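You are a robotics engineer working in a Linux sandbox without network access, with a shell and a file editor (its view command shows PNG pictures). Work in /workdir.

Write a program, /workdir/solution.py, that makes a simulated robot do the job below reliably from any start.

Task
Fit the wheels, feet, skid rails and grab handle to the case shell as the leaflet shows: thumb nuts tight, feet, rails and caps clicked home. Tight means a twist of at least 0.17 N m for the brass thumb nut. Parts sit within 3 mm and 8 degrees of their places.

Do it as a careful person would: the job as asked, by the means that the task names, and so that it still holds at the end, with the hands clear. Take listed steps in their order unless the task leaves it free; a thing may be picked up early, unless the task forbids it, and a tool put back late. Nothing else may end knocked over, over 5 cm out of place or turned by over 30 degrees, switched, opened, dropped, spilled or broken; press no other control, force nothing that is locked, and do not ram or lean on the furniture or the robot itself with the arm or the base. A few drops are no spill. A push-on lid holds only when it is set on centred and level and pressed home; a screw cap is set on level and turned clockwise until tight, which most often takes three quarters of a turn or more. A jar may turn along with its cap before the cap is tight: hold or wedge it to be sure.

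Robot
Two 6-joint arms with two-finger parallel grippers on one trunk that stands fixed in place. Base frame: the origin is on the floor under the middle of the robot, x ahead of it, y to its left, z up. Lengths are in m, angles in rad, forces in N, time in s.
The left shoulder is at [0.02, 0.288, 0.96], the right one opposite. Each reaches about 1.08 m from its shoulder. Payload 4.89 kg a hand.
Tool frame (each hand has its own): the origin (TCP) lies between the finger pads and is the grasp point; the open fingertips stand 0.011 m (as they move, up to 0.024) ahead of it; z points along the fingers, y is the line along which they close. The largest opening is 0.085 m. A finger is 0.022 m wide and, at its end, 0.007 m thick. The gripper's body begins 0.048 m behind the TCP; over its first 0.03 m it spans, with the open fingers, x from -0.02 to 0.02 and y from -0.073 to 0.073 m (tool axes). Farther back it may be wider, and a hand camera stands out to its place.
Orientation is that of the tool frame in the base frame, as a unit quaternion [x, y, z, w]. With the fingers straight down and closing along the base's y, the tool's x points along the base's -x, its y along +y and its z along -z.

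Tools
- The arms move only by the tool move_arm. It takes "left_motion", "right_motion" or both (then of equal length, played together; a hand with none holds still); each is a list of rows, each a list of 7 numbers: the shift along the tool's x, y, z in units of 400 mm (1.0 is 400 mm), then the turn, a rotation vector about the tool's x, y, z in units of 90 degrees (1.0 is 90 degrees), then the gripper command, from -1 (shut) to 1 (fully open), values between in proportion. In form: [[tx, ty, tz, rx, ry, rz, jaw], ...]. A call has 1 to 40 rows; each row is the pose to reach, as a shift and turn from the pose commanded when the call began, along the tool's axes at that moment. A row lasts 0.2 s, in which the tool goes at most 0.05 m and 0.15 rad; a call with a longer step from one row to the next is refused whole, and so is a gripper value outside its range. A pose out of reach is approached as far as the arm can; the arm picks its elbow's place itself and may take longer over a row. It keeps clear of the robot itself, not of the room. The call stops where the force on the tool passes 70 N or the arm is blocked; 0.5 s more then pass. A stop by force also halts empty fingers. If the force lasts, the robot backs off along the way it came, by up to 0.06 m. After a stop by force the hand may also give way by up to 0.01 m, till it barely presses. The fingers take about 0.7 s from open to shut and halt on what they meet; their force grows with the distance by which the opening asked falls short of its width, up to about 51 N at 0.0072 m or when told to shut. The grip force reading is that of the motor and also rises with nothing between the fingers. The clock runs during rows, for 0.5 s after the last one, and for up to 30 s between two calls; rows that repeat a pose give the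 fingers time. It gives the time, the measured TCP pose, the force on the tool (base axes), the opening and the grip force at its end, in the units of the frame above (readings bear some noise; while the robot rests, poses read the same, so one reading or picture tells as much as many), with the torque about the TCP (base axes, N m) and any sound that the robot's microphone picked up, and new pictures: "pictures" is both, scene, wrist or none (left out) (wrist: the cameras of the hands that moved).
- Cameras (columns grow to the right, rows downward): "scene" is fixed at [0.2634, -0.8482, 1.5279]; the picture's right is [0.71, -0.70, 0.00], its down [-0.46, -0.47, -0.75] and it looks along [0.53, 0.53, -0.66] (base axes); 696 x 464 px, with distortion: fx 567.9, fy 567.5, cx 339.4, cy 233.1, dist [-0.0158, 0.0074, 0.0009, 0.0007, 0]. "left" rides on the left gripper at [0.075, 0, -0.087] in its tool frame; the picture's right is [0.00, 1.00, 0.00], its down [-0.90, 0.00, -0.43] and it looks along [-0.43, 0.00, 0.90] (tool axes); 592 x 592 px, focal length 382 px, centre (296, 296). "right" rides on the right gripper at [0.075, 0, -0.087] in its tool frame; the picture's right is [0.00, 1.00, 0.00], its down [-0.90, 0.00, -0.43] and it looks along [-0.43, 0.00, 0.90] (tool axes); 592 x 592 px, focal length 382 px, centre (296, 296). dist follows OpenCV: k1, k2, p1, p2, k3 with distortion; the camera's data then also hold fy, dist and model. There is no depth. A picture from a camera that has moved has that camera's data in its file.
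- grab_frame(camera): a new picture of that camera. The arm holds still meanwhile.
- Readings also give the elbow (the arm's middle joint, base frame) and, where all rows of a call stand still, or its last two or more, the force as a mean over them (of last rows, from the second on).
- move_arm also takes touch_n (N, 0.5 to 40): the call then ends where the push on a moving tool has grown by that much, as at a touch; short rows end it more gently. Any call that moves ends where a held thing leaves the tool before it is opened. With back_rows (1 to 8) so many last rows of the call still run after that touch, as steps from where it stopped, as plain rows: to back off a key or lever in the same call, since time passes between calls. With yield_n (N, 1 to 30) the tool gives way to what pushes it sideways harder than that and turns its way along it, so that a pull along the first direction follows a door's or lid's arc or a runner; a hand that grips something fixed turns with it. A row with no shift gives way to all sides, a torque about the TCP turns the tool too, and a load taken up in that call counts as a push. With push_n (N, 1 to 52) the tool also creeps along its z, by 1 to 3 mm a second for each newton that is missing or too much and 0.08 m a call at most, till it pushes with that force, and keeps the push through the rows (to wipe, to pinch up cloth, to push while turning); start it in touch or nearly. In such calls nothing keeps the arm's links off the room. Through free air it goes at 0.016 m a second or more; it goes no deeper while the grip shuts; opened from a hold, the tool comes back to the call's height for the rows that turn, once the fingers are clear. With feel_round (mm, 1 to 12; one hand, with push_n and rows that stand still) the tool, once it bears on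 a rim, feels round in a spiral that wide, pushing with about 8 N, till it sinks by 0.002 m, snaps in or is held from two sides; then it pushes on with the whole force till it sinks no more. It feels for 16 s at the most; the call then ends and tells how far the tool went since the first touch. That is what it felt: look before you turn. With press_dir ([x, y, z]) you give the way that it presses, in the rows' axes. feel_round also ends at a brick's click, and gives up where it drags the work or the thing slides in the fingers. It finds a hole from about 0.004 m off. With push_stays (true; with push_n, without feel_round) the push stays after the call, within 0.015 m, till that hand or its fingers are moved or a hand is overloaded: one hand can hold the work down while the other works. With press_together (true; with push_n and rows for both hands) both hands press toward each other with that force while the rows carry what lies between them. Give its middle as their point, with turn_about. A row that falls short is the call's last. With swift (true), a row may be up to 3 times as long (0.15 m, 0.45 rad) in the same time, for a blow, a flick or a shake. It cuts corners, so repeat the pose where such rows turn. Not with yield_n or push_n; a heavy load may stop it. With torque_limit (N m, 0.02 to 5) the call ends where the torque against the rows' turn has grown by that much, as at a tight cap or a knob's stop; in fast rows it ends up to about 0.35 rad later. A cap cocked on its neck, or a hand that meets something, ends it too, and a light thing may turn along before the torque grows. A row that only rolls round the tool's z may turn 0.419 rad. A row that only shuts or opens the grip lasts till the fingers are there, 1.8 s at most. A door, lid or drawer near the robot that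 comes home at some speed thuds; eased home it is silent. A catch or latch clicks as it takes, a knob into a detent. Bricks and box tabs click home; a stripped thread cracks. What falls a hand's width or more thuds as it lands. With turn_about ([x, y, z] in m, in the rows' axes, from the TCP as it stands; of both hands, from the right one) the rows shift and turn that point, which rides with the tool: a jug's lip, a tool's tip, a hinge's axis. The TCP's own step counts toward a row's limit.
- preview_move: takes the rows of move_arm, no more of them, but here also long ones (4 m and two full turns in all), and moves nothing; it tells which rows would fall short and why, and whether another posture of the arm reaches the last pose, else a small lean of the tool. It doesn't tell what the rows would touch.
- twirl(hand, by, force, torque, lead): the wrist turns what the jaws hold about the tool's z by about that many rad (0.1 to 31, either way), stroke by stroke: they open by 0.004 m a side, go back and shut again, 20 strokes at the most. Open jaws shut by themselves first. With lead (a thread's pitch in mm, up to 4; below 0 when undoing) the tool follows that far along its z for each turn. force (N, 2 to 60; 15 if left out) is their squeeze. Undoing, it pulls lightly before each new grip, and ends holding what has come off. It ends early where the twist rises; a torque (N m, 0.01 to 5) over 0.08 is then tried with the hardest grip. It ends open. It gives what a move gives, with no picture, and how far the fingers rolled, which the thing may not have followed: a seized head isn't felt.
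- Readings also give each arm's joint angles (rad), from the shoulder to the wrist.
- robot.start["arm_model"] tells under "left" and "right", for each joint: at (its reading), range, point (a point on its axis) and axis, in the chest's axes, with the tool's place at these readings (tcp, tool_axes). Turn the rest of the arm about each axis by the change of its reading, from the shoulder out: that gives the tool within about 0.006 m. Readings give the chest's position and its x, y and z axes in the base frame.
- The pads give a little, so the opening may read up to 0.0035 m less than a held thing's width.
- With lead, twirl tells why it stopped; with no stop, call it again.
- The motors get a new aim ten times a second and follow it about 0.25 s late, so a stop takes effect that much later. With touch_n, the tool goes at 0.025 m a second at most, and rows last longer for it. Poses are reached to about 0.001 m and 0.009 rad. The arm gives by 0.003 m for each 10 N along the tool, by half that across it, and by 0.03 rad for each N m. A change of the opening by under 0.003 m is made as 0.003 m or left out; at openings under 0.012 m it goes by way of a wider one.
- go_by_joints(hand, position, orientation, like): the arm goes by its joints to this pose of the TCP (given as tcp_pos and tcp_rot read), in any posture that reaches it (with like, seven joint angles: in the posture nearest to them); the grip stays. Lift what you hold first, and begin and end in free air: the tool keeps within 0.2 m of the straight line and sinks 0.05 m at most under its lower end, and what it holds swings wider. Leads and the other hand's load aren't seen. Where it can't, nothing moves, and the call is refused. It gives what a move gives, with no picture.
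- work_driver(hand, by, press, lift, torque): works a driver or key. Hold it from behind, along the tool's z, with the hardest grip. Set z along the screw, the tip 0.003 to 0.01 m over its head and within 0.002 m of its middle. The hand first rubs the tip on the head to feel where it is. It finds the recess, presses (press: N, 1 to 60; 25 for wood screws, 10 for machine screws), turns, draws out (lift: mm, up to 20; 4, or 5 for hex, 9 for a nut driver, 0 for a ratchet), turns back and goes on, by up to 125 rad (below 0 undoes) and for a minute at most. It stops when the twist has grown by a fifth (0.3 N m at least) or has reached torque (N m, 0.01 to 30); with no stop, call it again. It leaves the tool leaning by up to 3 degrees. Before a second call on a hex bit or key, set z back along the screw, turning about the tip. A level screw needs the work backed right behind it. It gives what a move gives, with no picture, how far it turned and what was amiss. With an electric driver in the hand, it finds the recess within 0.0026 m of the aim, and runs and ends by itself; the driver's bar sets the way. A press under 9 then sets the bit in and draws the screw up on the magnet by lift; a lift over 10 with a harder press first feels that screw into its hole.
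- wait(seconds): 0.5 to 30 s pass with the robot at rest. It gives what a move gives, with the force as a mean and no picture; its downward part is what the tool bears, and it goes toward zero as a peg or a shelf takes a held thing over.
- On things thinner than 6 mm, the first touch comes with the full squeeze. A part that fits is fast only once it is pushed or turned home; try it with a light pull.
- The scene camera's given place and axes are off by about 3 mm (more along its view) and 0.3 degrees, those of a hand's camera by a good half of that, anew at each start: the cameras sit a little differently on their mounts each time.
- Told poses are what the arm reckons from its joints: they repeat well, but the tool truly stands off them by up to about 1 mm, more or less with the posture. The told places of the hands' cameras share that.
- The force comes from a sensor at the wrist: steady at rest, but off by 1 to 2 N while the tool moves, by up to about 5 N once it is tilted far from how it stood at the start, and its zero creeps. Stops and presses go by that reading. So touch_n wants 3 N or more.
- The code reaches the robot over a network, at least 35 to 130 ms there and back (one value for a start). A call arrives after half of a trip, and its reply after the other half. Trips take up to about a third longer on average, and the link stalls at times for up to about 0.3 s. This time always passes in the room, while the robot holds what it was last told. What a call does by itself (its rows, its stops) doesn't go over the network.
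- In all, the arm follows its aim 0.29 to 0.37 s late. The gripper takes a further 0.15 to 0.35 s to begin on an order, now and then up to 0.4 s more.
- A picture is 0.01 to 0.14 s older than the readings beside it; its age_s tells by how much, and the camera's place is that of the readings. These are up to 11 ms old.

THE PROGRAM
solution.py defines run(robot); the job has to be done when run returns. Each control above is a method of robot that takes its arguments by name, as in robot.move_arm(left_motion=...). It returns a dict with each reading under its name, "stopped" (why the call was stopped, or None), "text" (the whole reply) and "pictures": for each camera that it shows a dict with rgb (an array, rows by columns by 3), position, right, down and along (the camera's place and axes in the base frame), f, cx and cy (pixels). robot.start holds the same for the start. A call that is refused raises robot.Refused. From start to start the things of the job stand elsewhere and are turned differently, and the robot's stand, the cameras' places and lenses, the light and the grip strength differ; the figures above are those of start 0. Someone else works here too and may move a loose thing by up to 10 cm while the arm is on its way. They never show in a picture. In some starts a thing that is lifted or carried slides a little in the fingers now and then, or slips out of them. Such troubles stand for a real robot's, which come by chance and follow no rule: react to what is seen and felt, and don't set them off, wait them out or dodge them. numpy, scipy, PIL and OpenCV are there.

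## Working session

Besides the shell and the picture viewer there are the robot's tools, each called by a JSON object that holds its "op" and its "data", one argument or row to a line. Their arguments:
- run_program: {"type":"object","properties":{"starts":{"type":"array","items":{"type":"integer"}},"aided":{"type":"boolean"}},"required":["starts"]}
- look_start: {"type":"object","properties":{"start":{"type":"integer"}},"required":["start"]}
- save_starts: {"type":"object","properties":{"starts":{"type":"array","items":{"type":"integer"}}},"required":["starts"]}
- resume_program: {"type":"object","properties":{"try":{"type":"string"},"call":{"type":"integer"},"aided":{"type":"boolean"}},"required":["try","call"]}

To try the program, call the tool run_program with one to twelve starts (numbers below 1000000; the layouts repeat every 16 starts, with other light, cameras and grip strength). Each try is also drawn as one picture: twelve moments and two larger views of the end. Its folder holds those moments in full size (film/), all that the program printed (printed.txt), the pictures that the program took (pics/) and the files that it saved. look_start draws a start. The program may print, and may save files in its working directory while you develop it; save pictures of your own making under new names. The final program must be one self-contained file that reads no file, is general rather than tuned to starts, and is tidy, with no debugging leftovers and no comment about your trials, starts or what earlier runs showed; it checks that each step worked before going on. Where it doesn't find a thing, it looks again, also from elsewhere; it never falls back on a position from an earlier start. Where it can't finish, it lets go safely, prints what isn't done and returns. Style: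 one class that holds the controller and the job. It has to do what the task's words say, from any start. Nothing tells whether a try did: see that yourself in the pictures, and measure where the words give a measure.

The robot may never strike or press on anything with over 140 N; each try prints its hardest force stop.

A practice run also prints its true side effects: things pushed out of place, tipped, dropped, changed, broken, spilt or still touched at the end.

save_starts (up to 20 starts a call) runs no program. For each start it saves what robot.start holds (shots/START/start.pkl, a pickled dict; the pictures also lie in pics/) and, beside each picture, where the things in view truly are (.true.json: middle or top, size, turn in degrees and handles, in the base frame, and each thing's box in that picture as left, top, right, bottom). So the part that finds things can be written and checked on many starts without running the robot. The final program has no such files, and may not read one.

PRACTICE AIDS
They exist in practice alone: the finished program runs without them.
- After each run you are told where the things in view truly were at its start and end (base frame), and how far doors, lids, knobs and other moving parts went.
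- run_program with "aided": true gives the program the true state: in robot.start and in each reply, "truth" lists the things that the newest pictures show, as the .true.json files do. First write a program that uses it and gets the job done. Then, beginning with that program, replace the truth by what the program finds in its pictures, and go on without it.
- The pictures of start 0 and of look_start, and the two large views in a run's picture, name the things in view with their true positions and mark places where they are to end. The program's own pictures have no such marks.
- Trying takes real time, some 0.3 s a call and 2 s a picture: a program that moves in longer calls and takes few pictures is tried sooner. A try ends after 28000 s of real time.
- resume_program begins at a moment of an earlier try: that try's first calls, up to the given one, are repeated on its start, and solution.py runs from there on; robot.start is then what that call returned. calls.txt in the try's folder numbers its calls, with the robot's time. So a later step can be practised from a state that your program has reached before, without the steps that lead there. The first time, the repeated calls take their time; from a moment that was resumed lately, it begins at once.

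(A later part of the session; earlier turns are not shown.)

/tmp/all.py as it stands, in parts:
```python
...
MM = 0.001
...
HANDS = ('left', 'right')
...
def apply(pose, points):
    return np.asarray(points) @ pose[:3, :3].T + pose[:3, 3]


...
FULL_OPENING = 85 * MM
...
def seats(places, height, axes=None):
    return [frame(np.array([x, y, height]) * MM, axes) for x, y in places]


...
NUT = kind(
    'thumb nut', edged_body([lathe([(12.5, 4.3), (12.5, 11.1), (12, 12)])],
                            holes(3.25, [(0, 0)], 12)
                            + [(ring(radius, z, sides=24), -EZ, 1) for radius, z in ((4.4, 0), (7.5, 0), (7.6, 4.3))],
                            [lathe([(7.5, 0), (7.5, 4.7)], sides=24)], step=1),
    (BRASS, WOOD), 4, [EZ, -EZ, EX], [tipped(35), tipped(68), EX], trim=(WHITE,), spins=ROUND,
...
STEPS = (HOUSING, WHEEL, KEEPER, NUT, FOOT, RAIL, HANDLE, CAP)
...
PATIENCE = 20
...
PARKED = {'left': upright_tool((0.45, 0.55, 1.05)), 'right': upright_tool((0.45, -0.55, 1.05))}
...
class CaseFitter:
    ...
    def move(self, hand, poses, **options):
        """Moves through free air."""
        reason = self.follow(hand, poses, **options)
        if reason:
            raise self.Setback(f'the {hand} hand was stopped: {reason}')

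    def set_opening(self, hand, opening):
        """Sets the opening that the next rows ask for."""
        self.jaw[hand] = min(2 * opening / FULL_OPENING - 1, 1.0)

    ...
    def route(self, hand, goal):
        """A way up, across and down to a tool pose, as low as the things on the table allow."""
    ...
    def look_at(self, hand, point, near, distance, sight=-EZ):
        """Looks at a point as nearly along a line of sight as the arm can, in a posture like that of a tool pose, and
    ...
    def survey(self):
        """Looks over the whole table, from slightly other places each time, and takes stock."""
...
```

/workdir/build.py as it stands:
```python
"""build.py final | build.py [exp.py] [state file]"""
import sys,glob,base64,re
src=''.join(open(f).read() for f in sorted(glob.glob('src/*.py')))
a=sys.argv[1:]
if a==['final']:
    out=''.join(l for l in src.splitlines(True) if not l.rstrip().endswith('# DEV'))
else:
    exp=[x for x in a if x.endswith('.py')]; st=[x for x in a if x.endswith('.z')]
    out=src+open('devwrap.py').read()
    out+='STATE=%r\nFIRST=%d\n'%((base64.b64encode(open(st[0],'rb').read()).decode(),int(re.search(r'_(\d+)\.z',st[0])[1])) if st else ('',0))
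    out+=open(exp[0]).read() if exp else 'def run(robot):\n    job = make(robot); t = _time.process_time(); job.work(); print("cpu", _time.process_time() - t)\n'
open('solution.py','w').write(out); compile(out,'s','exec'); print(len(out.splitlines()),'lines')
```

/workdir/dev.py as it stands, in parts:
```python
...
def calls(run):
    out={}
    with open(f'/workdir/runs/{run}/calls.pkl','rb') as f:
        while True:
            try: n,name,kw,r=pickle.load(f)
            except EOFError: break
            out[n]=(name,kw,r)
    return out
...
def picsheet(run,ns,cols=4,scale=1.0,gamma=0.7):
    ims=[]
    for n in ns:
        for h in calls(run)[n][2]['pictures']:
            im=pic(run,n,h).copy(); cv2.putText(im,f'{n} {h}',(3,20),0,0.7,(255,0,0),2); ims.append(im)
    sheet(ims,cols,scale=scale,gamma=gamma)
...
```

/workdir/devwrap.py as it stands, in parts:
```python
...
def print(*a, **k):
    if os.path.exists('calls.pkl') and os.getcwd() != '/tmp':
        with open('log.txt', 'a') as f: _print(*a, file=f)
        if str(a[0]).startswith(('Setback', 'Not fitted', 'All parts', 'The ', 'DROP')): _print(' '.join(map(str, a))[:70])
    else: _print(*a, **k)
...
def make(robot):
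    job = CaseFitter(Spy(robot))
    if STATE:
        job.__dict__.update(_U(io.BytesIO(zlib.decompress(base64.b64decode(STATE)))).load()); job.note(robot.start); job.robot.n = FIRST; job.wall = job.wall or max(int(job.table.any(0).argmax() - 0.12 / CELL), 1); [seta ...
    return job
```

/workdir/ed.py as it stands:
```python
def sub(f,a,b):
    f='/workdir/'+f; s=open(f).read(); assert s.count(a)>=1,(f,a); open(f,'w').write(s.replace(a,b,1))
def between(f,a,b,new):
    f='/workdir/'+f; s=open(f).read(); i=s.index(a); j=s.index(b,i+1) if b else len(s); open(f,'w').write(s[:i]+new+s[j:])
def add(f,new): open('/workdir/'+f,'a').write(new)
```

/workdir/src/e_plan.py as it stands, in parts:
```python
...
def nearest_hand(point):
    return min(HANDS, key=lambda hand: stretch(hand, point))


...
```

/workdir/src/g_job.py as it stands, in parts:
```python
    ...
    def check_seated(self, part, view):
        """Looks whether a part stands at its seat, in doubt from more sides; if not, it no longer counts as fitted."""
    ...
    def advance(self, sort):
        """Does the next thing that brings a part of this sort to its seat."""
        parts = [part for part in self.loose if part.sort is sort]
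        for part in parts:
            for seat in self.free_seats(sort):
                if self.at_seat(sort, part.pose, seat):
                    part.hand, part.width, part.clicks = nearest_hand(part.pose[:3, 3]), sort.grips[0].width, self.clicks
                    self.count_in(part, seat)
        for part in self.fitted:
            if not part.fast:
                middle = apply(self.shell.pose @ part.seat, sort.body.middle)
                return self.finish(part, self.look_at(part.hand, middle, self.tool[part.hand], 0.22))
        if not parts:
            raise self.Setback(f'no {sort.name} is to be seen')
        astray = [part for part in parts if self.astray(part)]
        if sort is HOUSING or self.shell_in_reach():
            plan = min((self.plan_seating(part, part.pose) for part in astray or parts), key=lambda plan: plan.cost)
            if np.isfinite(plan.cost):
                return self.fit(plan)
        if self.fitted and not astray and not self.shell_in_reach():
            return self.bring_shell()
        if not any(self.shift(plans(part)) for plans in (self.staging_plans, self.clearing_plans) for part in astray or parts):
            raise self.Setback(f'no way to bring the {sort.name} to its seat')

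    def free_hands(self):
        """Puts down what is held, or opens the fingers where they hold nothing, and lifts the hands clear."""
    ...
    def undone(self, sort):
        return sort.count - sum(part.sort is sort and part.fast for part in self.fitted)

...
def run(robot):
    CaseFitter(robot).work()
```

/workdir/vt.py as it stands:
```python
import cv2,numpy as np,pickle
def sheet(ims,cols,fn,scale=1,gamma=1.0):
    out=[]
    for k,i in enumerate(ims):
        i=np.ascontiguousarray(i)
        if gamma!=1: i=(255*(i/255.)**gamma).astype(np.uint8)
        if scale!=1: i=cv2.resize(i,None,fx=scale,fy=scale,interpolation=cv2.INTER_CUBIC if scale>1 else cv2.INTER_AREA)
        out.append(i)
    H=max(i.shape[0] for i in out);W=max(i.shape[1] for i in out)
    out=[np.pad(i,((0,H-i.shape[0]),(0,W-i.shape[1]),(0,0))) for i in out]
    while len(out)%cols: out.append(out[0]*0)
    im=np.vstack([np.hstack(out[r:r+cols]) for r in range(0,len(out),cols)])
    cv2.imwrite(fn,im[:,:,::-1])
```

```bash
cd /workdir && cat > e.py <<'EOF'
from ed import *
between('src/g_job.py',"    def withdraw(self):","\n\ndef run(robot):",'''    def attempt(self, action, *arguments):
        """Carries out an action, and tells whether that went without a setback."""
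        try:
            action(*arguments)
        except (self.Setback, self.robot.Refused, ValueError) as setback:
            print(f'Setback: {setback}')
            self.in_doubt = True
            return False
        return True

    def step(self, sort):
        """Goes on with a sort of part; after a setback it first frees the hands and takes stock."""
        if self.in_doubt:
            self.free_hands()
            self.survey()
            self.in_doubt = False
            self.dev_save('survey')  # DEV
        self.advance(sort)

    def fit_all(self, sort):
        """Fits the parts of one sort, and tells whether it could."""
        while undone := self.undone(sort):
            self.used_spots, self.vain_looks = [], {}
            for _ in range(PATIENCE):
                self.attempt(self.step, sort)
                if self.undone(sort) < undone:
                    break
            else:
                return False
        return True

    def inspect(self):
        """Looks the finished shell over, half by half: the parts that hold the others must still be at their seats."""
        for side in (-1, 1):
            middle = apply(self.shell.pose, np.array([80 * side, 0, 60]) * MM)
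            hand = nearest_hand(middle)
            self.set_opening(hand, FULL_OPENING)
            view = self.look_at(hand, middle, self.tool[hand], 0.3)
            for part in self.fitted:
                if (part.sort.clicks or part.sort is NUT) and part.seat[0, 3] * side > 0:
                    self.check_seated(part, view)

    def withdraw(self):
        self.free_hands()
        for hand in HANDS:
            self.move(hand, self.route(hand, PARKED[hand]))

    def work(self):
        """Does the leaflet's steps in their order, as far as it gets, and leaves the hands empty and clear."""
        for _ in range(3):
            if not all(self.fit_all(sort) for sort in STEPS) or self.attempt(self.inspect):
                break
        for _ in range(3):
            if self.attempt(self.withdraw):
                break
        left = [f'{self.undone(sort)} x {sort.name}' for sort in STEPS if self.undone(sort)]
        print('Not fitted: ' + ', '.join(left) if left else 'All parts are fitted.')
''')
EOF
python e.py; tail -75 src/g_job.py | head -12; grep -n "def check_shell" -A9 src/g_job.py; ls runs/029_start69/state_7*.z
```

```text
        part = self.held
        if self.holds() and part is not self.shell:
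            self.rise(part.hand, 40 * MM)
            self.put_away()
        self.held = None
        for hand in HANDS:
            if self.tool[hand][2, 3] < TABLE + 0.18:
                if self.jaw[hand] == -1:
                    self.open_to(hand, self.opening[hand] + 2 * RELEASE_GAP)
                self.rise(hand, TABLE + 0.18 - self.tool[hand][2, 3])

    def undone(self, sort):
129:    def check_shell(self, view, focus=(0, 0, 0)):
130-        """Measures the shell in a view or, if that shows too little of it, in a look from above."""
131-        if not self.track_shell(view, focus):
132-            middle = apply(self.shell.pose, np.array(focus) * 0.7)
133-            if not self.track_shell(self.look_at(view.hand, middle, view.tool, 0.33), focus):
134-                raise self.Setback('the shell is not where it was')
135-            self.move(view.hand, self.way_to(view.hand, view.tool))
136-
137-    def over(self, seat, height, offset=(0, 0)):
138-        """The tool pose that holds the part some mm over its seat."""
runs/029_start69/state_702.z
```

```bash
cd /workdir && cat > e.py <<'EOF'
from ed import *
between('src/g_job.py',"    def attempt(self, action","    def fit_all(self, sort):",'''    def attempt(self, action, *arguments):
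        """Carries out an action, and tells whether that went without a setback."""
        try:
            action(*arguments)
        except (self.Setback, self.robot.Refused, ValueError) as setback:
            print(f'Setback: {setback}')
            self.in_doubt = True
            return False
        return True

    def take_stock(self):
        """At first and after a setback, frees the hands and finds out where everything is."""
        if self.in_doubt:
            self.free_hands()
            self.survey()
            self.in_doubt = False
            self.dev_save('survey')  # DEV

''')
sub('src/g_job.py',"self.attempt(self.step, sort)","self.attempt(self.advance, sort)")
sub('src/g_job.py','''that brings a part of this sort to its seat."""
''','''that brings a part of this sort to its seat."""
        self.take_stock()
''')
sub('src/g_job.py','''must still be at their seats."""
''','''must still be at their seats."""
        self.take_stock()
''')
EOF
python e.py; cat > x8.py <<'EOF'
def run(robot):
    job = make(robot); job.work()
EOF
python build.py x8.py runs/029_start69/state_702.z
```

```text
2048 lines
```

{"op": "resume_program", "data": {
  "try": "029_start69",
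  "call": 702
}}

```text
start 69: the program ran to its end; ended at 2275 s after 6 calls; force stops 0; side effects: none; picture: runs/033_start69/film.png
truly, at the start (base frame, m): teal case shell middle [0.825, -0.05, 0.785], turned -90.0 degrees; black wheel housing middle [0.715, 0.219, 0.759], turned -133.0 degrees; orange case wheel middle [0.929, -0.302, 0.78], turned 163.0 degrees; grey axle keeper middle [0.926, 0.277, 0.759], turned -97.0 degrees; black wheel housing middle [0.711, 0.463, 0.759], turned -23.0 degrees; orange case wheel middle [0.902, -0.388, 0.78], turned 163.0 degrees; grey axle keeper middle [0.916, 0.188, 0.759], turned -97.0 degrees; black grab handle middle [0.85, -0.509, 0.757], turned -41.0 degrees; black case foot middle [0.694, -0.366, 0.754], turned 12.0 degrees; grey skid rail middle [0.759, 0.331, 0.748], turned -86.0 degrees; red handle cap middle [0.662, -0.258, 0.747], turned 106.0 degrees; black case foot middle [0.788, -0.357, 0.754], turned 77.0 degrees; grey skid rail middle [0.961, 0.395, 0.748], turned -65.0 degrees; red handle cap middle [0.735, -0.421, 0.747], turned -148.0 degrees; brass thumb nut middle [0.686, -0.094, 0.746], turned -44.0 degrees; brass thumb nut middle [1.034, -0.294, 0.746], turned 128.0 degrees
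truly, at the end (base frame, m): teal case shell middle [0.731, -0.049, 0.785], turned -92.0 degrees; black wheel housing middle [0.762, 0.085, 0.799], turned -92.0 degrees; orange case wheel middle [0.762, 0.084, 0.814], turned 178.0 degrees; grey axle keeper middle [0.754, -0.185, 0.821], turned -92.0 degrees; black wheel housing middle [0.754, -0.185, 0.799], turned 89.0 degrees; orange case wheel middle [0.754, -0.185, 0.814], turned 179.0 degrees; grey axle keeper middle [0.762, 0.084, 0.821], turned -92.0 degrees; black grab handle middle [0.663, -0.047, 0.797], turned 89.0 degrees; black case foot middle [0.651, -0.182, 0.813], turned 59.0 degrees; grey skid rail middle [0.761, 0.022, 0.788], turned -91.0 degrees; red handle cap middle [0.661, -0.101, 0.794], turned 152.0 degrees; black case foot middle [0.658, 0.088, 0.813], turned -113.0 degrees; grey skid rail middle [0.757, -0.122, 0.788], turned -92.0 degrees; red handle cap middle [0.664, 0.006, 0.794], turned -45.0 degrees; brass thumb nut middle [0.807, -0.186, 0.83], turned -67.0 degrees; brass thumb nut middle [0.71, 0.086, 0.83], turned -166.0 degrees
All parts are fitted.
```

```bash
cd /workdir && grep fitted runs/033_start69/log.txt | cut -c1-120; cat > q.py <<'EOF'
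from dev import *
R='033_start69'; c=calls(R)
picsheet(R,[n for n in c if n and c[n][2]['pictures']],cols=2)
EOF
python q.py; python build.py
```

```text
[704 2252s] fitted thumb nut e0.83 c0.97 [ 0.13 -0.65  6.79] [ 0.26 -0.06  0.02] 
[704 2252s] fitted thumb nut e0.80 c0.99 [-0.55 -0.23  2.03] [ 0.32 -3.56 -0.03] 
[704 2252s] fitted foot e0.90 c0.88 [ 0.04 -0.3   1.  ] [ 0.03 -0.06  0.03] 
[704 2252s] fitted rail e0.82 c0.98 [ 0.5  -0.23 -0.62] [0.04 0.36 0.27] 
[704 2252s] fitted cap e0.74 c0.97 [-0.11 -0.11  1.2 ] [-0.1   0.3   0.01] 
[706 2266s] fitted thumb nut e0.84 c1.00 [0.17 0.17 0.65] [-0.04 -0.22  0.  ] 
[706 2266s] fitted thumb nut e0.73 c0.99 [-1.09  0.24  3.08] [-0.03 -3.48 -0.07] 
[706 2266s] fitted foot e0.77 c0.87 [-0.17  0.15  0.72] [ 0.01 -0.02  0.04] 
[706 2266s] fitted rail e0.80 c0.92 [ 0.18  0.56 -0.46] [-1.92 -0.61 -0.24] 
[706 2266s] fitted cap e0.66 c0.99 [-0.16 -0.04  1.42] [0.4  0.22 0.02] 
All parts are fitted.
2048 lines
```

View /workdir/v/a.png

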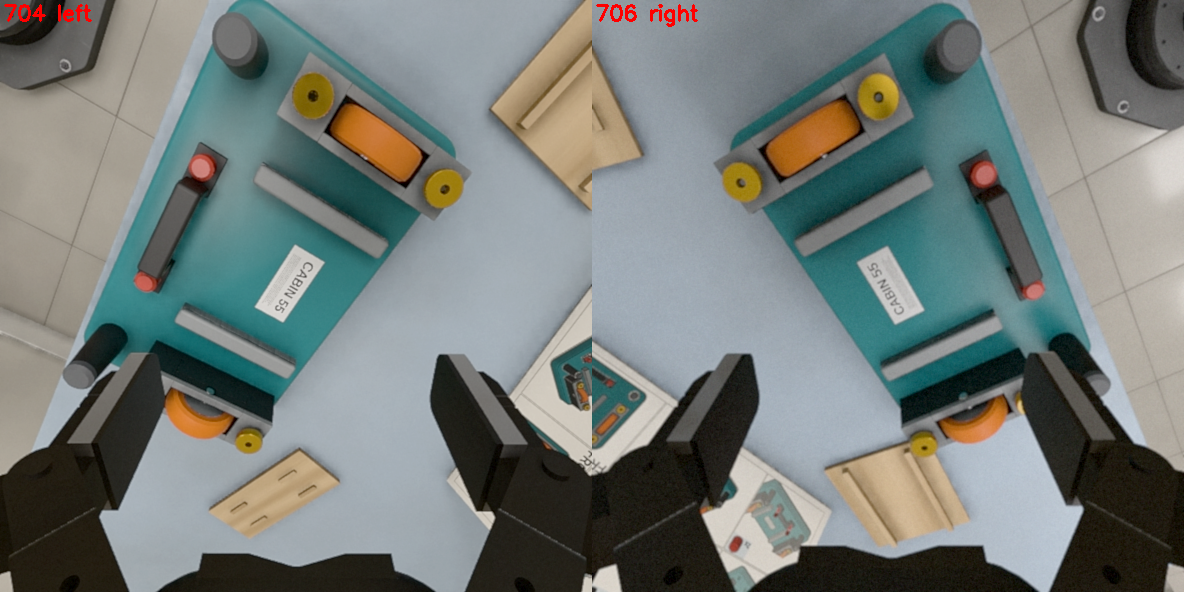

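{"op": "run_program", "data": {
  "starts": [72,73,74,75,76,77,78,79,80,81,82,83]
}}

```text
start 72: the program ran to its end; ended at 1570 s after 554 calls; force stops 0; side effects: none; picture: runs/034_start72/film.png
truly, at the start (base frame, m): teal case shell middle [0.819, -0.041, 0.785], turned -90.0 degrees; black wheel housing middle [0.738, 0.194, 0.759], turned -65.0 degrees; orange case wheel middle [1.0, -0.31, 0.78], turned 177.0 degrees; grey axle keeper middle [0.92, 0.312, 0.759], turned -68.0 degrees; black wheel housing middle [0.673, -0.035, 0.759], turned 176.0 degrees; orange case wheel middle [0.996, -0.4, 0.78], turned 177.0 degrees; grey axle keeper middle [0.953, 0.229, 0.759], turned -68.0 degrees; black grab handle middle [0.681, -0.221, 0.757], turned -88.0 degrees; black case foot middle [0.984, -0.199, 0.754], turned 67.0 degrees; grey skid rail middle [0.759, 0.322, 0.748], turned 65.0 degrees; red handle cap middle [0.678, -0.483, 0.747], turned 127.0 degrees; black case foot middle [0.869, -0.568, 0.754], turned 169.0 degrees; grey skid rail middle [0.868, 0.417, 0.748], turned -82.0 degrees; red handle cap middle [0.73, -0.378, 0.747], turned 71.0 degrees; brass thumb nut middle [0.816, -0.439, 0.746], turned 67.0 degrees; brass thumb nut middle [0.839, -0.319, 0.746], turned 128.0 degrees
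truly, at the end (base frame, m): teal case shell middle [0.72, -0.061, 0.785], turned -92.0 degrees; black wheel housing middle [0.752, 0.074, 0.799], turned -92.0 degrees; orange case wheel middle [0.752, 0.074, 0.814], turned 178.0 degrees; grey axle keeper middle [0.752, 0.073, 0.821], turned -92.0 degrees; black wheel housing middle [0.744, -0.197, 0.799], turned 89.0 degrees; orange case wheel middle [0.744, -0.196, 0.814], turned 179.0 degrees; grey axle keeper middle [0.744, -0.196, 0.821], turned -92.0 degrees; black grab handle middle [0.652, -0.058, 0.797], turned 88.0 degrees; black case foot middle [0.64, -0.194, 0.813], turned 99.0 degrees; grey skid rail middle [0.746, -0.134, 0.788], turned 89.0 degrees; red handle cap middle [0.65, -0.113, 0.794], turned -133.0 degrees; black case foot middle [0.648, 0.076, 0.813], turned 113.0 degrees; grey skid rail middle [0.75, 0.01, 0.788], turned -92.0 degrees; red handle cap middle [0.653, -0.005, 0.794], turned 171.0 degrees; brass thumb nut middle [0.7, 0.075, 0.83], turned -91.0 degrees; brass thumb nut middle [0.796, -0.198, 0.83], turned -68.0 degrees
All parts are fitted.

start 73: the program ran to its end; ended at 1860 s after 639 calls; force stops 0; side effects: none; picture: runs/034_start73/film.png
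truly, at the start (base frame, m): teal case shell middle [0.899, 0.003, 0.785], turned 90.0 degrees; black wheel housing middle [0.654, 0.118, 0.759], turned 9.0 degrees; orange case wheel middle [0.928, -0.239, 0.78], turned -171.0 degrees; grey axle keeper middle [0.939, 0.333, 0.759], turned -87.0 degrees; black wheel housing middle [0.714, 0.31, 0.759], turned 84.0 degrees; orange case wheel middle [0.942, -0.328, 0.78], turned -171.0 degrees; grey axle keeper middle [0.943, 0.243, 0.759], turned -87.0 degrees; black grab handle middle [0.793, -0.325, 0.757], turned 41.0 degrees; black case foot middle [0.625, -0.135, 0.754], turned 61.0 degrees; grey skid rail middle [0.736, 0.196, 0.748], turned 164.0 degrees; red handle cap middle [0.755, -0.508, 0.747], turned 137.0 degrees; black case foot middle [0.876, -0.446, 0.754], turned -152.0 degrees; grey skid rail middle [0.893, 0.493, 0.748], turned 147.0 degrees; red handle cap middle [1.028, -0.201, 0.747], turned 141.0 degrees; brass thumb nut middle [0.67, -0.035, 0.746], turned -84.0 degrees; brass thumb nut middle [0.737, -0.19, 0.746], turned -159.0 degrees
truly, at the end (base frame, m): teal case shell middle [0.786, -0.036, 0.785], turned 108.0 degrees; black wheel housing middle [0.802, -0.173, 0.799], turned -71.0 degrees; orange case wheel middle [0.719, 0.083, 0.814], turned -162.0 degrees; grey axle keeper middle [0.717, 0.084, 0.821], turned -71.0 degrees; black wheel housing middle [0.718, 0.084, 0.799], turned 108.0 degrees; orange case wheel middle [0.803, -0.173, 0.814], turned -162.0 degrees; grey axle keeper middle [0.802, -0.173, 0.821], turned -72.0 degrees; black grab handle middle [0.851, -0.014, 0.797], turned 108.0 degrees; black case foot middle [0.9, -0.141, 0.813], turned 99.0 degrees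; grey skid rail middle [0.737, 0.024, 0.788], turned 108.0 degrees; red handle cap middle [0.868, -0.066, 0.794], turned 80.0 degrees; black case foot middle [0.816, 0.116, 0.813], turned -71.0 degrees; grey skid rail middle [0.782, -0.113, 0.788], turned -72.0 degrees; red handle cap middle [0.834, 0.037, 0.794], turned -96.0 degrees; brass thumb nut middle [0.851, -0.157, 0.83], turned -63.0 degrees; brass thumb nut middle [0.752, -0.189, 0.83], turned 131.0 degrees
Setback: the housing has moved
Setback: a part slipped from the right hand
All parts are fitted.

start 74: the program ran to its end; ended at 1656 s after 567 calls; force stops 0; side effects: none; picture: runs/034_start74/film.png
truly, at the start (base frame, m): teal case shell middle [0.866, -0.056, 0.785], turned 94.0 degrees; black wheel housing middle [0.758, 0.187, 0.759], turned -83.0 degrees; orange case wheel middle [0.937, -0.336, 0.78], turned -157.0 degrees; grey axle keeper middle [0.955, 0.313, 0.759], turned -93.0 degrees; black wheel housing middle [0.765, 0.265, 0.759], turned -88.0 degrees; orange case wheel middle [0.972, -0.419, 0.78], turned -157.0 degrees; grey axle keeper middle [0.95, 0.223, 0.759], turned -93.0 degrees; black grab handle middle [0.707, -0.31, 0.757], turned -167.0 degrees; black case foot middle [0.832, -0.332, 0.754], turned 122.0 degrees; grey skid rail middle [0.695, 0.314, 0.748], turned -92.0 degrees; red handle cap middle [0.924, -0.544, 0.747], turned -8.0 degrees; black case foot middle [1.014, -0.207, 0.754], turned -92.0 degrees; grey skid rail middle [0.75, 0.371, 0.748], turned -93.0 degrees; red handle cap middle [0.811, -0.546, 0.747], turned -92.0 degrees; brass thumb nut middle [0.684, -0.226, 0.746], turned 63.0 degrees; brass thumb nut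 middle [0.807, -0.491, 0.746], turned -3.0 degrees
truly, at the end (base frame, m): teal case shell middle [0.73, 0.002, 0.785], turned 91.0 degrees; black wheel housing middle [0.706, -0.133, 0.799], turned 92.0 degrees; orange case wheel middle [0.706, -0.132, 0.814], turned -178.0 degrees; grey axle keeper middle [0.698, 0.137, 0.821], turned -88.0 degrees; black wheel housing middle [0.699, 0.137, 0.799], turned -88.0 degrees; orange case wheel middle [0.699, 0.136, 0.814], turned 1.0 degrees; grey axle keeper middle [0.706, -0.133, 0.821], turned -89.0 degrees; black grab handle middle [0.798, 0.005, 0.797], turned -89.0 degrees; black case foot middle [0.809, -0.131, 0.813], turned -60.0 degrees; grey skid rail middle [0.7, 0.074, 0.788], turned -88.0 degrees; red handle cap middle [0.796, 0.058, 0.794], turned 100.0 degrees; black case foot middle [0.802, 0.139, 0.813], turned -91.0 degrees; grey skid rail middle [0.704, -0.07, 0.788], turned -88.0 degrees; red handle cap middle [0.799, -0.05, 0.794], turned -165.0 degrees; brass thumb nut middle [0.646, 0.135, 0.83], turned -103.0 degrees; brass thumb nut middle [0.757, -0.132, 0.83], turned 169.0 degrees
Setback: the housing has moved
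All parts are fitted.

start 75: the program ran to its end; ended at 1510 s after 542 calls; force stops 0; side effects: none; picture: runs/034_start75/film.png
truly, at the start (base frame, m): teal case shell middle [0.82, -0.16, 0.785], turned -90.0 degrees; black wheel housing middle [0.713, 0.368, 0.759], turned 32.0 degrees; orange case wheel middle [0.925, -0.435, 0.78], turned 178.0 degrees; grey axle keeper middle [0.899, 0.213, 0.759], turned -90.0 degrees; black wheel housing middle [0.745, 0.092, 0.759], turned -177.0 degrees; orange case wheel middle [0.922, -0.525, 0.78], turned 178.0 degrees; grey axle keeper middle [0.898, 0.123, 0.759], turned -90.0 degrees; black grab handle middle [0.719, -0.544, 0.757], turned 30.0 degrees; black case foot middle [0.986, -0.323, 0.754], turned -142.0 degrees; grey skid rail middle [0.725, 0.23, 0.748], turned 118.0 degrees; red handle cap middle [0.66, -0.183, 0.747], turned -161.0 degrees; black case foot middle [0.772, -0.666, 0.754], turned 142.0 degrees; grey skid rail middle [0.85, 0.348, 0.748], turned 87.0 degrees; red handle cap middle [0.655, -0.421, 0.747], turned 54.0 degrees; brass thumb nut middle [0.996, -0.438, 0.746], turned -49.0 degrees; brass thumb nut middle [0.911, -0.603, 0.746], turned 90.0 degrees
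truly, at the end (base frame, m): teal case shell middle [0.72, -0.12, 0.785], turned -92.0 degrees; orange case wheel middle [0.744, -0.255, 0.814], turned 178.0 degrees; black wheel housing middle [0.743, -0.256, 0.799], turned 88.0 degrees; grey axle keeper middle [0.743, -0.256, 0.821], turned -92.0 degrees; black grab handle middle [0.653, -0.117, 0.797], turned 88.0 degrees; grey skid rail middle [0.745, -0.193, 0.788], turned -92.0 degrees; black case foot middle [0.639, -0.252, 0.813], turned 105.0 degrees; grey skid rail middle [0.751, -0.049, 0.788], turned 88.0 degrees; red handle cap middle [0.65, -0.171, 0.794], turned 158.0 degrees; brass thumb nut middle [0.691, -0.254, 0.83], turned 167.0 degrees; brass thumb nut middle [0.795, -0.258, 0.83], turned 53.0 degrees
All parts are fitted.

start 76: the program ran to its end; ended at 2449 s after 786 calls; force stops 0; side effects: none; picture: runs/034_start76/film.png
truly, at the start (base frame, m): teal case shell middle [0.841, -0.064, 0.785], turned -86.0 degrees; black wheel housing middle [0.681, 0.071, 0.759], turned 7.0 degrees; orange case wheel middle [0.937, -0.315, 0.78], turned 180.0 degrees; grey axle keeper middle [1.03, 0.279, 0.759], turned -98.0 degrees; black wheel housing middle [0.844, 0.268, 0.759], turned -106.0 degrees; orange case wheel middle [0.937, -0.405, 0.78], turned 180.0 degrees; grey axle keeper middle [1.018, 0.189, 0.759], turned -98.0 degrees; black grab handle middle [0.701, -0.555, 0.757], turned -156.0 degrees; black case foot middle [0.663, -0.113, 0.754], turned 108.0 degrees; grey skid rail middle [0.766, 0.343, 0.748], turned -102.0 degrees; red handle cap middle [0.655, -0.283, 0.747], turned -24.0 degrees; black case foot middle [0.807, -0.303, 0.754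], turned 112.0 degrees; grey skid rail middle [0.765, 0.498, 0.748], turned -16.0 degrees; red handle cap middle [0.702, -0.364, 0.747], turned -155.0 degrees; brass thumb nut middle [1.007, -0.499, 0.746], turned 33.0 degrees; brass thumb nut middle [0.743, -0.311, 0.746], turned 145.0 degrees
truly, at the end (base frame, m): teal case shell middle [0.72, -0.063, 0.785], turned -90.0 degrees; black wheel housing middle [0.748, -0.198, 0.799], turned -90.0 degrees; orange case wheel middle [0.748, -0.198, 0.814], turned 180.0 degrees; grey axle keeper middle [0.747, 0.072, 0.821], turned -90.0 degrees; black wheel housing middle [0.748, 0.072, 0.799], turned -90.0 degrees; orange case wheel middle [0.748, 0.072, 0.814], turned 179.0 degrees; grey axle keeper middle [0.748, -0.198, 0.821], turned -90.0 degrees; black grab handle middle [0.652, -0.063, 0.797], turned -89.0 degrees; black case foot middle [0.644, 0.072, 0.813], turned 132.0 degrees; grey skid rail middle [0.748, 0.009, 0.788], turned -90.0 degrees; red handle cap middle [0.652, -0.117, 0.794], turned 80.0 degrees; black case foot middle [0.645, -0.198, 0.813], turned 75.0 degrees; grey skid rail middle [0.748, -0.135, 0.788], turned -90.0 degrees; red handle cap middle [0.652, -0.009, 0.794], turned -62.0 degrees; brass thumb nut middle [0.696, 0.072, 0.83], turned 167.0 degrees; brass thumb nut middle [0.801, -0.198, 0.83], turned -54.0 degrees
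Setback: a part slipped from the right hand
Setback: the thumb nut has tilted in the fingers
Setback: the thumb nut has tilted in the fingers
Setback: the thumb nut has tilted in the fingers
Setback: the thumb nut has tilted in the fingers
Setback: a part slipped from the right hand
All parts are fitted.

start 77: the program ran to its end; ended at 1612 s after 614 calls; force stops 0; side effects: none; picture: runs/034_start77/film.png
truly, at the start (base frame, m): teal case shell middle [0.866, -0.052, 0.785], turned -93.0 degrees; black wheel housing middle [0.792, 0.167, 0.759], turned -84.0 degrees; orange case wheel middle [0.994, -0.316, 0.78], turned 174.0 degrees; grey axle keeper middle [1.013, 0.287, 0.759], turned -84.0 degrees; black wheel housing middle [0.815, 0.247, 0.759], turned -83.0 degrees; orange case wheel middle [0.984, -0.406, 0.78], turned 174.0 degrees; grey axle keeper middle [1.023, 0.197, 0.759], turned -84.0 degrees; black grab handle middle [0.705, -0.374, 0.757], turned 100.0 degrees; black case foot middle [0.702, -0.167, 0.754], turned 32.0 degrees; grey skid rail middle [0.745, 0.4, 0.748], turned -87.0 degrees; red handle cap middle [0.807, -0.53, 0.747], turned 175.0 degrees; black case foot middle [1.076, -0.13, 0.754], turned 83.0 degrees; grey skid rail middle [0.813, 0.314, 0.748], turned -94.0 degrees; red handle cap middle [0.761, -0.504, 0.747], turned 53.0 degrees; brass thumb nut middle [0.717, 0.027, 0.746], turned -167.0 degrees; brass thumb nut middle [0.846, -0.41, 0.746], turned 44.0 degrees
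truly, at the end (base frame, m): teal case shell middle [0.767, -0.012, 0.785], turned -95.0 degrees; black wheel housing middle [0.784, -0.149, 0.799], turned -95.0 degrees; orange case wheel middle [0.808, 0.119, 0.814], turned 175.0 degrees; grey axle keeper middle [0.807, 0.119, 0.821], turned -95.0 degrees; black wheel housing middle [0.808, 0.119, 0.799], turned -95.0 degrees; orange case wheel middle [0.784, -0.149, 0.814], turned 175.0 degrees; grey axle keeper middle [0.784, -0.149, 0.821], turned -95.0 degrees; black grab handle middle [0.7, -0.006, 0.797], turned -95.0 degrees; black case foot middle [0.68, -0.14, 0.813], turned 91.0 degrees; grey skid rail middle [0.802, 0.057, 0.788], turned -95.0 degrees; red handle cap middle [0.704, 0.048, 0.794], turned -85.0 degrees; black case foot middle [0.704, 0.129, 0.813], turned 162.0 degrees; grey skid rail middle [0.789, -0.086, 0.788], turned -95.0 degrees; red handle cap middle [0.695, -0.06, 0.794], turned 151.0 degrees; brass thumb nut middle [0.859, 0.115, 0.83], turned -130.0 degrees; brass thumb nut middle [0.755, 0.125, 0.83], turned -116.0 degrees
All parts are fitted.

start 78: the program ran to its end; ended at 2509 s after 775 calls; force stops 0; side effects: none; picture: runs/034_start78/film.png
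truly, at the start (base frame, m): teal case shell middle [0.848, -0.048, 0.785], turned 91.0 degrees; black wheel housing middle [0.731, 0.196, 0.759], turned -80.0 degrees; orange case wheel middle [0.938, -0.289, 0.78], turned -172.0 degrees; grey axle keeper middle [0.897, 0.312, 0.759], turned -81.0 degrees; black wheel housing middle [0.667, 0.472, 0.759], turned 166.0 degrees; orange case wheel middle [0.951, -0.378, 0.78], turned -172.0 degrees; grey axle keeper middle [0.911, 0.223, 0.759], turned -81.0 degrees; black grab handle middle [0.684, -0.416, 0.757], turned -104.0 degrees; black case foot middle [0.714, -0.552, 0.754], turned -54.0 degrees; grey skid rail middle [0.71, 0.318, 0.748], turned -107.0 degrees; red handle cap middle [0.826, -0.483, 0.747], turned 95.0 degrees; black case foot middle [0.704, -0.242, 0.754], turned -86.0 degrees; grey skid rail middle [0.792, 0.443, 0.748], turned 96.0 degrees; red handle cap middle [0.641, -0.281, 0.747], turned -129.0 degrees; brass thumb nut middle [0.936, -0.492, 0.746], turned -22.0 degrees; brass thumb nut middle [0.773, -0.378, 0.746], turned -104.0 degrees
truly, at the end (base frame, m): teal case shell middle [0.735, -0.029, 0.785], turned 89.0 degrees; black wheel housing middle [0.711, 0.107, 0.799], turned -92.0 degrees; orange case wheel middle [0.705, -0.162, 0.814], turned 179.0 degrees; grey axle keeper middle [0.704, -0.163, 0.821], turned -92.0 degrees; black wheel housing middle [0.704, -0.163, 0.799], turned -91.0 degrees; orange case wheel middle [0.711, 0.107, 0.814], turned 178.0 degrees; grey axle keeper middle [0.71, 0.107, 0.821], turned -92.0 degrees; black grab handle middle [0.802, -0.03, 0.797], turned -91.0 degrees; black case foot middle [0.808, -0.165, 0.813], turned -73.0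 degrees; grey skid rail middle [0.705, -0.1, 0.788], turned -92.0 degrees; red handle cap middle [0.802, -0.084, 0.794], turned 16.0 degrees; black case foot middle [0.814, 0.105, 0.813], turned 86.0 degrees; grey skid rail middle [0.709, 0.044, 0.788], turned 89.0 degrees; red handle cap middle [0.804, 0.024, 0.794], turned -41.0 degrees; brass thumb nut middle [0.762, 0.106, 0.83], turned -174.0 degrees; brass thumb nut middle [0.756, -0.164, 0.83], turned 93.0 degrees
Setback: the thumb nut has tilted in the fingers
Setback: the thumb nut has tilted in the fingers
Setback: the thumb nut has tilted in the fingers
Setback: the thumb nut has tilted in the fingers
Setback: the thumb nut has tilted in the fingers
Setback: the thumb nut has tilted in the fingers
Setback: the thumb nut has tilted in the fingers
All parts are fitted.

start 79: the program ran to its end; ended at 2060 s after 651 calls; force stops 0; side effects: none; picture: runs/034_start79/film.png
truly, at the start (base frame, m): teal case shell middle [0.813, -0.04, 0.785], turned 180.0 degrees; black wheel housing middle [0.719, 0.122, 0.759], turned 84.0 degrees; orange case wheel middle [1.048, -0.286, 0.78], turned 167.0 degrees; grey axle keeper middle [0.941, 0.289, 0.759], turned -87.0 degrees; black wheel housing middle [0.93, 0.434, 0.759], turned -131.0 degrees; orange case wheel middle [1.027, -0.374, 0.78], turned 167.0 degrees; grey axle keeper middle [0.945, 0.199, 0.759], turned -87.0 degrees; black grab handle middle [0.683, -0.34, 0.757], turned -91.0 degrees; black case foot middle [0.933, -0.438, 0.754], turned 75.0 degrees; grey skid rail middle [0.699, 0.294, 0.748], turned 77.0 degrees; red handle cap middle [0.76, -0.204, 0.747], turned 164.0 degrees; black case foot middle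 [0.832, -0.212, 0.754], turned -120.0 degrees; grey skid rail middle [0.748, 0.416, 0.748], turned -13.0 degrees; red handle cap middle [0.747, -0.33, 0.747], turned 140.0 degrees; brass thumb nut middle [0.95, -0.193, 0.746], turned 105.0 degrees; brass thumb nut middle [0.656, -0.219, 0.746], turned -105.0 degrees
truly, at the end (base frame, m): teal case shell middle [0.738, 0.001, 0.785], turned 104.0 degrees; black wheel housing middle [0.677, 0.125, 0.799], turned -76.0 degrees; orange case wheel middle [0.678, 0.125, 0.814], turned 14.0 degrees; grey axle keeper middle [0.677, 0.125, 0.821], turned -76.0 degrees; black wheel housing middle [0.745, -0.137, 0.799], turned -76.0 degrees; orange case wheel middle [0.745, -0.136, 0.814], turned -166.0 degrees; grey axle keeper middle [0.744, -0.136, 0.821], turned -75.0 degrees; black grab handle middle [0.804, 0.019, 0.797], turned 104.0 degrees; black case foot middle [0.845, -0.11, 0.813], turned -88.0 degrees; grey skid rail middle [0.693, 0.064, 0.788], turned 105.0 degrees; red handle cap middle [0.817, -0.034, 0.794], turned -91.0 degrees; black case foot middle [0.778, 0.151, 0.813], turned 69.0 degrees; grey skid rail middle [0.729, -0.075, 0.788], turned -76.0 degrees; red handle cap middle [0.79, 0.071, 0.794], turned -111.0 degrees; brass thumb nut middle [0.694, -0.149, 0.83], turned -69.0 degrees; brass thumb nut middle [0.627, 0.112, 0.83], turned 88.0 degrees
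Setback: the housing has moved
Setback: a part slipped from the right hand
Setback: a part slipped from the right hand
All parts are fitted.

start 80: the program ran to its end; ended at 1416 s after 522 calls; force stops 0; side effects: none; picture: runs/034_start80/film.png
truly, at the start (base frame, m): teal case shell middle [0.907, -0.183, 0.785], turned -93.0 degrees; black wheel housing middle [0.708, 0.015, 0.759], turned -161.0 degrees; orange case wheel middle [0.957, -0.427, 0.78], turned 172.0 degrees; grey axle keeper middle [0.959, 0.15, 0.759], turned -99.0 degrees; black wheel housing middle [0.716, 0.251, 0.759], turned 113.0 degrees; orange case wheel middle [0.945, -0.516, 0.78], turned 172.0 degrees; grey axle keeper middle [0.945, 0.062, 0.759], turned -99.0 degrees; black grab handle middle [0.667, -0.395, 0.757], turned -97.0 degrees; black case foot middle [0.75, -0.462, 0.754], turned -80.0 degrees; grey skid rail middle [0.99, 0.239, 0.748], turned 81.0 degrees; red handle cap middle [0.679, -0.255, 0.747], turned 143.0 degrees; black case foot middle [0.909, -0.697, 0.754], turned -151.0 degrees; grey skid rail middle [0.773, 0.353, 0.748], turned -128.0 degrees; red handle cap middle [0.815, -0.414, 0.747], turned 22.0 degrees; brass thumb nut middle [0.681, -0.161, 0.746], turned -82.0 degrees; brass thumb nut middle [0.861, -0.569, 0.746], turned -159.0 degrees
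truly, at the end (base frame, m): teal case shell middle [0.75, -0.142, 0.785], turned -105.0 degrees; black wheel housing middle [0.742, -0.28, 0.799], turned 75.0 degrees; orange case wheel middle [0.812, -0.018, 0.814], turned 165.0 degrees; grey axle keeper middle [0.811, -0.019, 0.821], turned -105.0 degrees; black wheel housing middle [0.812, -0.019, 0.799], turned 75.0 degrees; orange case wheel middle [0.742, -0.28, 0.814], turned 166.0 degrees; grey axle keeper middle [0.741, -0.28, 0.821], turned -105.0 degrees; black grab handle middle [0.684, -0.124, 0.797], turned 75.0 degrees; black case foot middle [0.711, 0.008, 0.813], turned 106.0 degrees; grey skid rail middle [0.758, -0.219, 0.788], turned 75.0 degrees; black case foot middle [0.641, -0.253, 0.813], turned 74.0 degrees; grey skid rail middle [0.795, -0.08, 0.788], turned -105.0 degrees; red handle cap middle [0.67, -0.177, 0.794], turned -66.0 degrees; brass thumb nut middle [0.792, -0.293, 0.83], turned -52.0 degrees; brass thumb nut middle [0.862, -0.033, 0.83], turned 31.0 degrees; brass thumb nut middle [0.691, -0.266, 0.83], turned 93.0 degrees
All parts are fitted.

start 81: the program ran to its end; ended at 1613 s after 574 calls; force stops 0; side effects: none; picture: runs/034_start81/film.png
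truly, at the start (base frame, m): teal case shell middle [0.827, -0.063, 0.785], turned 86.0 degrees; black wheel housing middle [0.799, 0.168, 0.759], turned 93.0 degrees; orange case wheel middle [0.968, -0.313, 0.78], turned 166.0 degrees; grey axle keeper middle [0.954, 0.268, 0.759], turned -90.0 degrees; black wheel housing middle [0.771, 0.267, 0.759], turned -98.0 degrees; orange case wheel middle [0.946, -0.401, 0.78], turned 166.0 degrees; grey axle keeper middle [0.954, 0.178, 0.759], turned -90.0 degrees; black grab handle middle [0.725, -0.356, 0.757], turned -82.0 degrees; black case foot middle [0.827, -0.287, 0.754], turned -162.0 degrees; grey skid rail middle [1.019, 0.386, 0.748], turned 72.0 degrees; red handle cap middle [0.961, -0.514, 0.747], turned -10.0 degrees; black case foot middle [0.844, -0.361, 0.754], turned 142.0 degrees; grey skid rail middle [0.844, 0.442, 0.748], turned 97.0 degrees; red handle cap middle [0.826, -0.42, 0.747], turned -164.0 degrees; brass thumb nut middle [1.096, -0.429, 0.746], turned 162.0 degrees; brass thumb nut middle [0.869, -0.445, 0.746], turned -91.0 degrees
truly, at the end (base frame, m): teal case shell middle [0.778, -0.063, 0.785], turned 93.0 degrees; black wheel housing middle [0.756, -0.199, 0.799], turned -87.0 degrees; orange case wheel middle [0.744, 0.07, 0.814], turned -178.0 degrees; grey axle keeper middle [0.743, 0.071, 0.821], turned -87.0 degrees; black wheel housing middle [0.743, 0.071, 0.799], turned -87.0 degrees; orange case wheel middle [0.756, -0.199, 0.814], turned -177.0 degrees; grey axle keeper middle [0.756, -0.199, 0.821], turned -87.0 degrees; black grab handle middle [0.845, -0.06, 0.797], turned 93.0 degrees; black case foot middle [0.847, 0.076, 0.813], turned 68.0 degrees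; grey skid rail middle [0.753, -0.136, 0.788], turned 93.0 degrees; red handle cap middle [0.848, -0.113, 0.794], turned 42.0 degrees; black case foot middle [0.86, -0.194, 0.813], turned -70.0 degrees; grey skid rail middle [0.747, 0.008, 0.788], turned 92.0 degrees; red handle cap middle [0.843, -0.006, 0.794], turned -54.0 degrees; brass thumb nut middle [0.796, 0.073, 0.83], turned 144.0 degrees; brass thumb nut middle [0.692, 0.069, 0.83], turned 112.0 degrees
Setback: the thumb nut has tilted in the fingers
All parts are fitted.

start 82: the program ran to its end; ended at 1524 s after 543 calls; force stops 0; side effects: none; picture: runs/034_start82/film.png
truly, at the start (base frame, m): teal case shell middle [0.816, 0.004, 0.785], turned -9.0 degrees; black wheel housing middle [0.726, 0.239, 0.759], turned -105.0 degrees; orange case wheel middle [1.052, -0.233, 0.78], turned -179.0 degrees; grey axle keeper middle [0.911, 0.303, 0.759], turned -84.0 degrees; black wheel housing middle [0.907, 0.404, 0.759], turned 91.0 degrees; orange case wheel middle [1.054, -0.323, 0.78], turned -179.0 degrees; grey axle keeper middle [0.921, 0.213, 0.759], turned -84.0 degrees; black grab handle middle [0.725, -0.344, 0.757], turned 89.0 degrees; black case foot middle [0.828, -0.371, 0.754], turned 21.0 degrees; grey skid rail middle [0.681, 0.339, 0.748], turned 72.0 degrees; red handle cap middle [0.675, -0.162, 0.747], turned -101.0 degrees; black case foot middle [0.844, -0.225, 0.754], turned -137.0 degrees; grey skid rail middle [0.714, 0.469, 0.748], turned 64.0 degrees; red handle cap middle [0.918, -0.223, 0.747], turned -8.0 degrees; brass thumb nut middle [0.909, -0.495, 0.746], turned -101.0 degrees; brass thumb nut middle [0.953, -0.36, 0.746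], turned 79.0 degrees
truly, at the end (base frame, m): teal case shell middle [0.717, 0.063, 0.785], turned -88.0 degrees; black wheel housing middle [0.75, -0.071, 0.799], turned -87.0 degrees; orange case wheel middle [0.74, 0.2, 0.814], turned -177.0 degrees; grey axle keeper middle [0.739, 0.2, 0.821], turned -87.0 degrees; black wheel housing middle [0.74, 0.2, 0.799], turned -87.0 degrees; orange case wheel middle [0.75, -0.07, 0.814], turned -177.0 degrees; grey axle keeper middle [0.75, -0.07, 0.821], turned -87.0 degrees; black grab handle middle [0.649, 0.061, 0.797], turned -88.0 degrees; black case foot middle [0.635, 0.195, 0.813], turned 148.0 degrees; grey skid rail middle [0.742, 0.136, 0.788], turned 92.0 degrees; red handle cap middle [0.652, 0.006, 0.794], turned -158.0 degrees; black case foot middle [0.647, -0.075, 0.813], turned 94.0 degrees; grey skid rail middle [0.748, -0.008, 0.788], turned 92.0 degrees; red handle cap middle [0.647, 0.114, 0.794], turned 85.0 degrees; brass thumb nut middle [0.803, -0.068, 0.83], turned 99.0 degrees; brass thumb nut middle [0.687, 0.197, 0.83], turned -96.0 degrees
All parts are fitted.

start 83: the program ran to its end; ended at 1417 s after 498 calls; force stops 0; side effects: none; picture: runs/034_start83/film.png
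truly, at the start (base frame, m): teal case shell middle [0.807, -0.113, 0.785], turned -87.0 degrees; black wheel housing middle [0.723, 0.142, 0.759], turned -86.0 degrees; orange case wheel middle [0.878, -0.349, 0.78], turned 178.0 degrees; grey axle keeper middle [0.894, 0.218, 0.759], turned -90.0 degrees; black wheel housing middle [0.713, 0.222, 0.759], turned -102.0 degrees; orange case wheel middle [0.875, -0.439, 0.78], turned 178.0 degrees; grey axle keeper middle [0.893, 0.128, 0.759], turned -90.0 degrees; black grab handle middle [0.753, -0.44, 0.757], turned 135.0 degrees; black case foot middle [0.976, -0.199, 0.754], turned -106.0 degrees; grey skid rail middle [0.95, 0.337, 0.748], turned -116.0 degrees; red handle cap middle [0.654, -0.314, 0.747], turned 74.0 degrees; black case foot middle [1.03, -0.54, 0.754], turned -53.0 degrees; grey skid rail middle [0.734, 0.349, 0.748], turned 33.0 degrees; red handle cap middle [0.754, -0.324, 0.747], turned -115.0 degrees; brass thumb nut middle [0.783, -0.565, 0.746], turned -18.0 degrees; brass thumb nut middle [0.719, -0.545, 0.746], turned -30.0 degrees
truly, at the end (base frame, m): teal case shell middle [0.73, -0.113, 0.785], turned -99.0 degrees; black wheel housing middle [0.737, -0.25, 0.799], turned -98.0 degrees; orange case wheel middle [0.738, -0.25, 0.814], turned 173.0 degrees; grey axle keeper middle [0.777, 0.016, 0.821], turned -99.0 degrees; black wheel housing middle [0.778, 0.016, 0.799], turned -99.0 degrees; orange case wheel middle [0.777, 0.016, 0.814], turned 171.0 degrees; grey axle keeper middle [0.737, -0.251, 0.821], turned -99.0 degrees; black grab handle middle [0.663, -0.102, 0.797], turned -99.0 degrees; black case foot middle [0.675, 0.032, 0.813], turned 111.0 degrees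; grey skid rail middle [0.747, -0.188, 0.788], turned -98.0 degrees; red handle cap middle [0.671, -0.049, 0.794], turned 112.0 degrees; black case foot middle [0.634, -0.234, 0.813], turned 106.0 degrees; grey skid rail middle [0.769, -0.046, 0.788], turned 82.0 degrees; red handle cap middle [0.655, -0.156, 0.794], turned -95.0 degrees; brass thumb nut middle [0.727, 0.025, 0.83], turned -177.0 degrees; brass thumb nut middle [0.83, 0.009, 0.83], turned 164.0 degrees
All parts are fitted.
```

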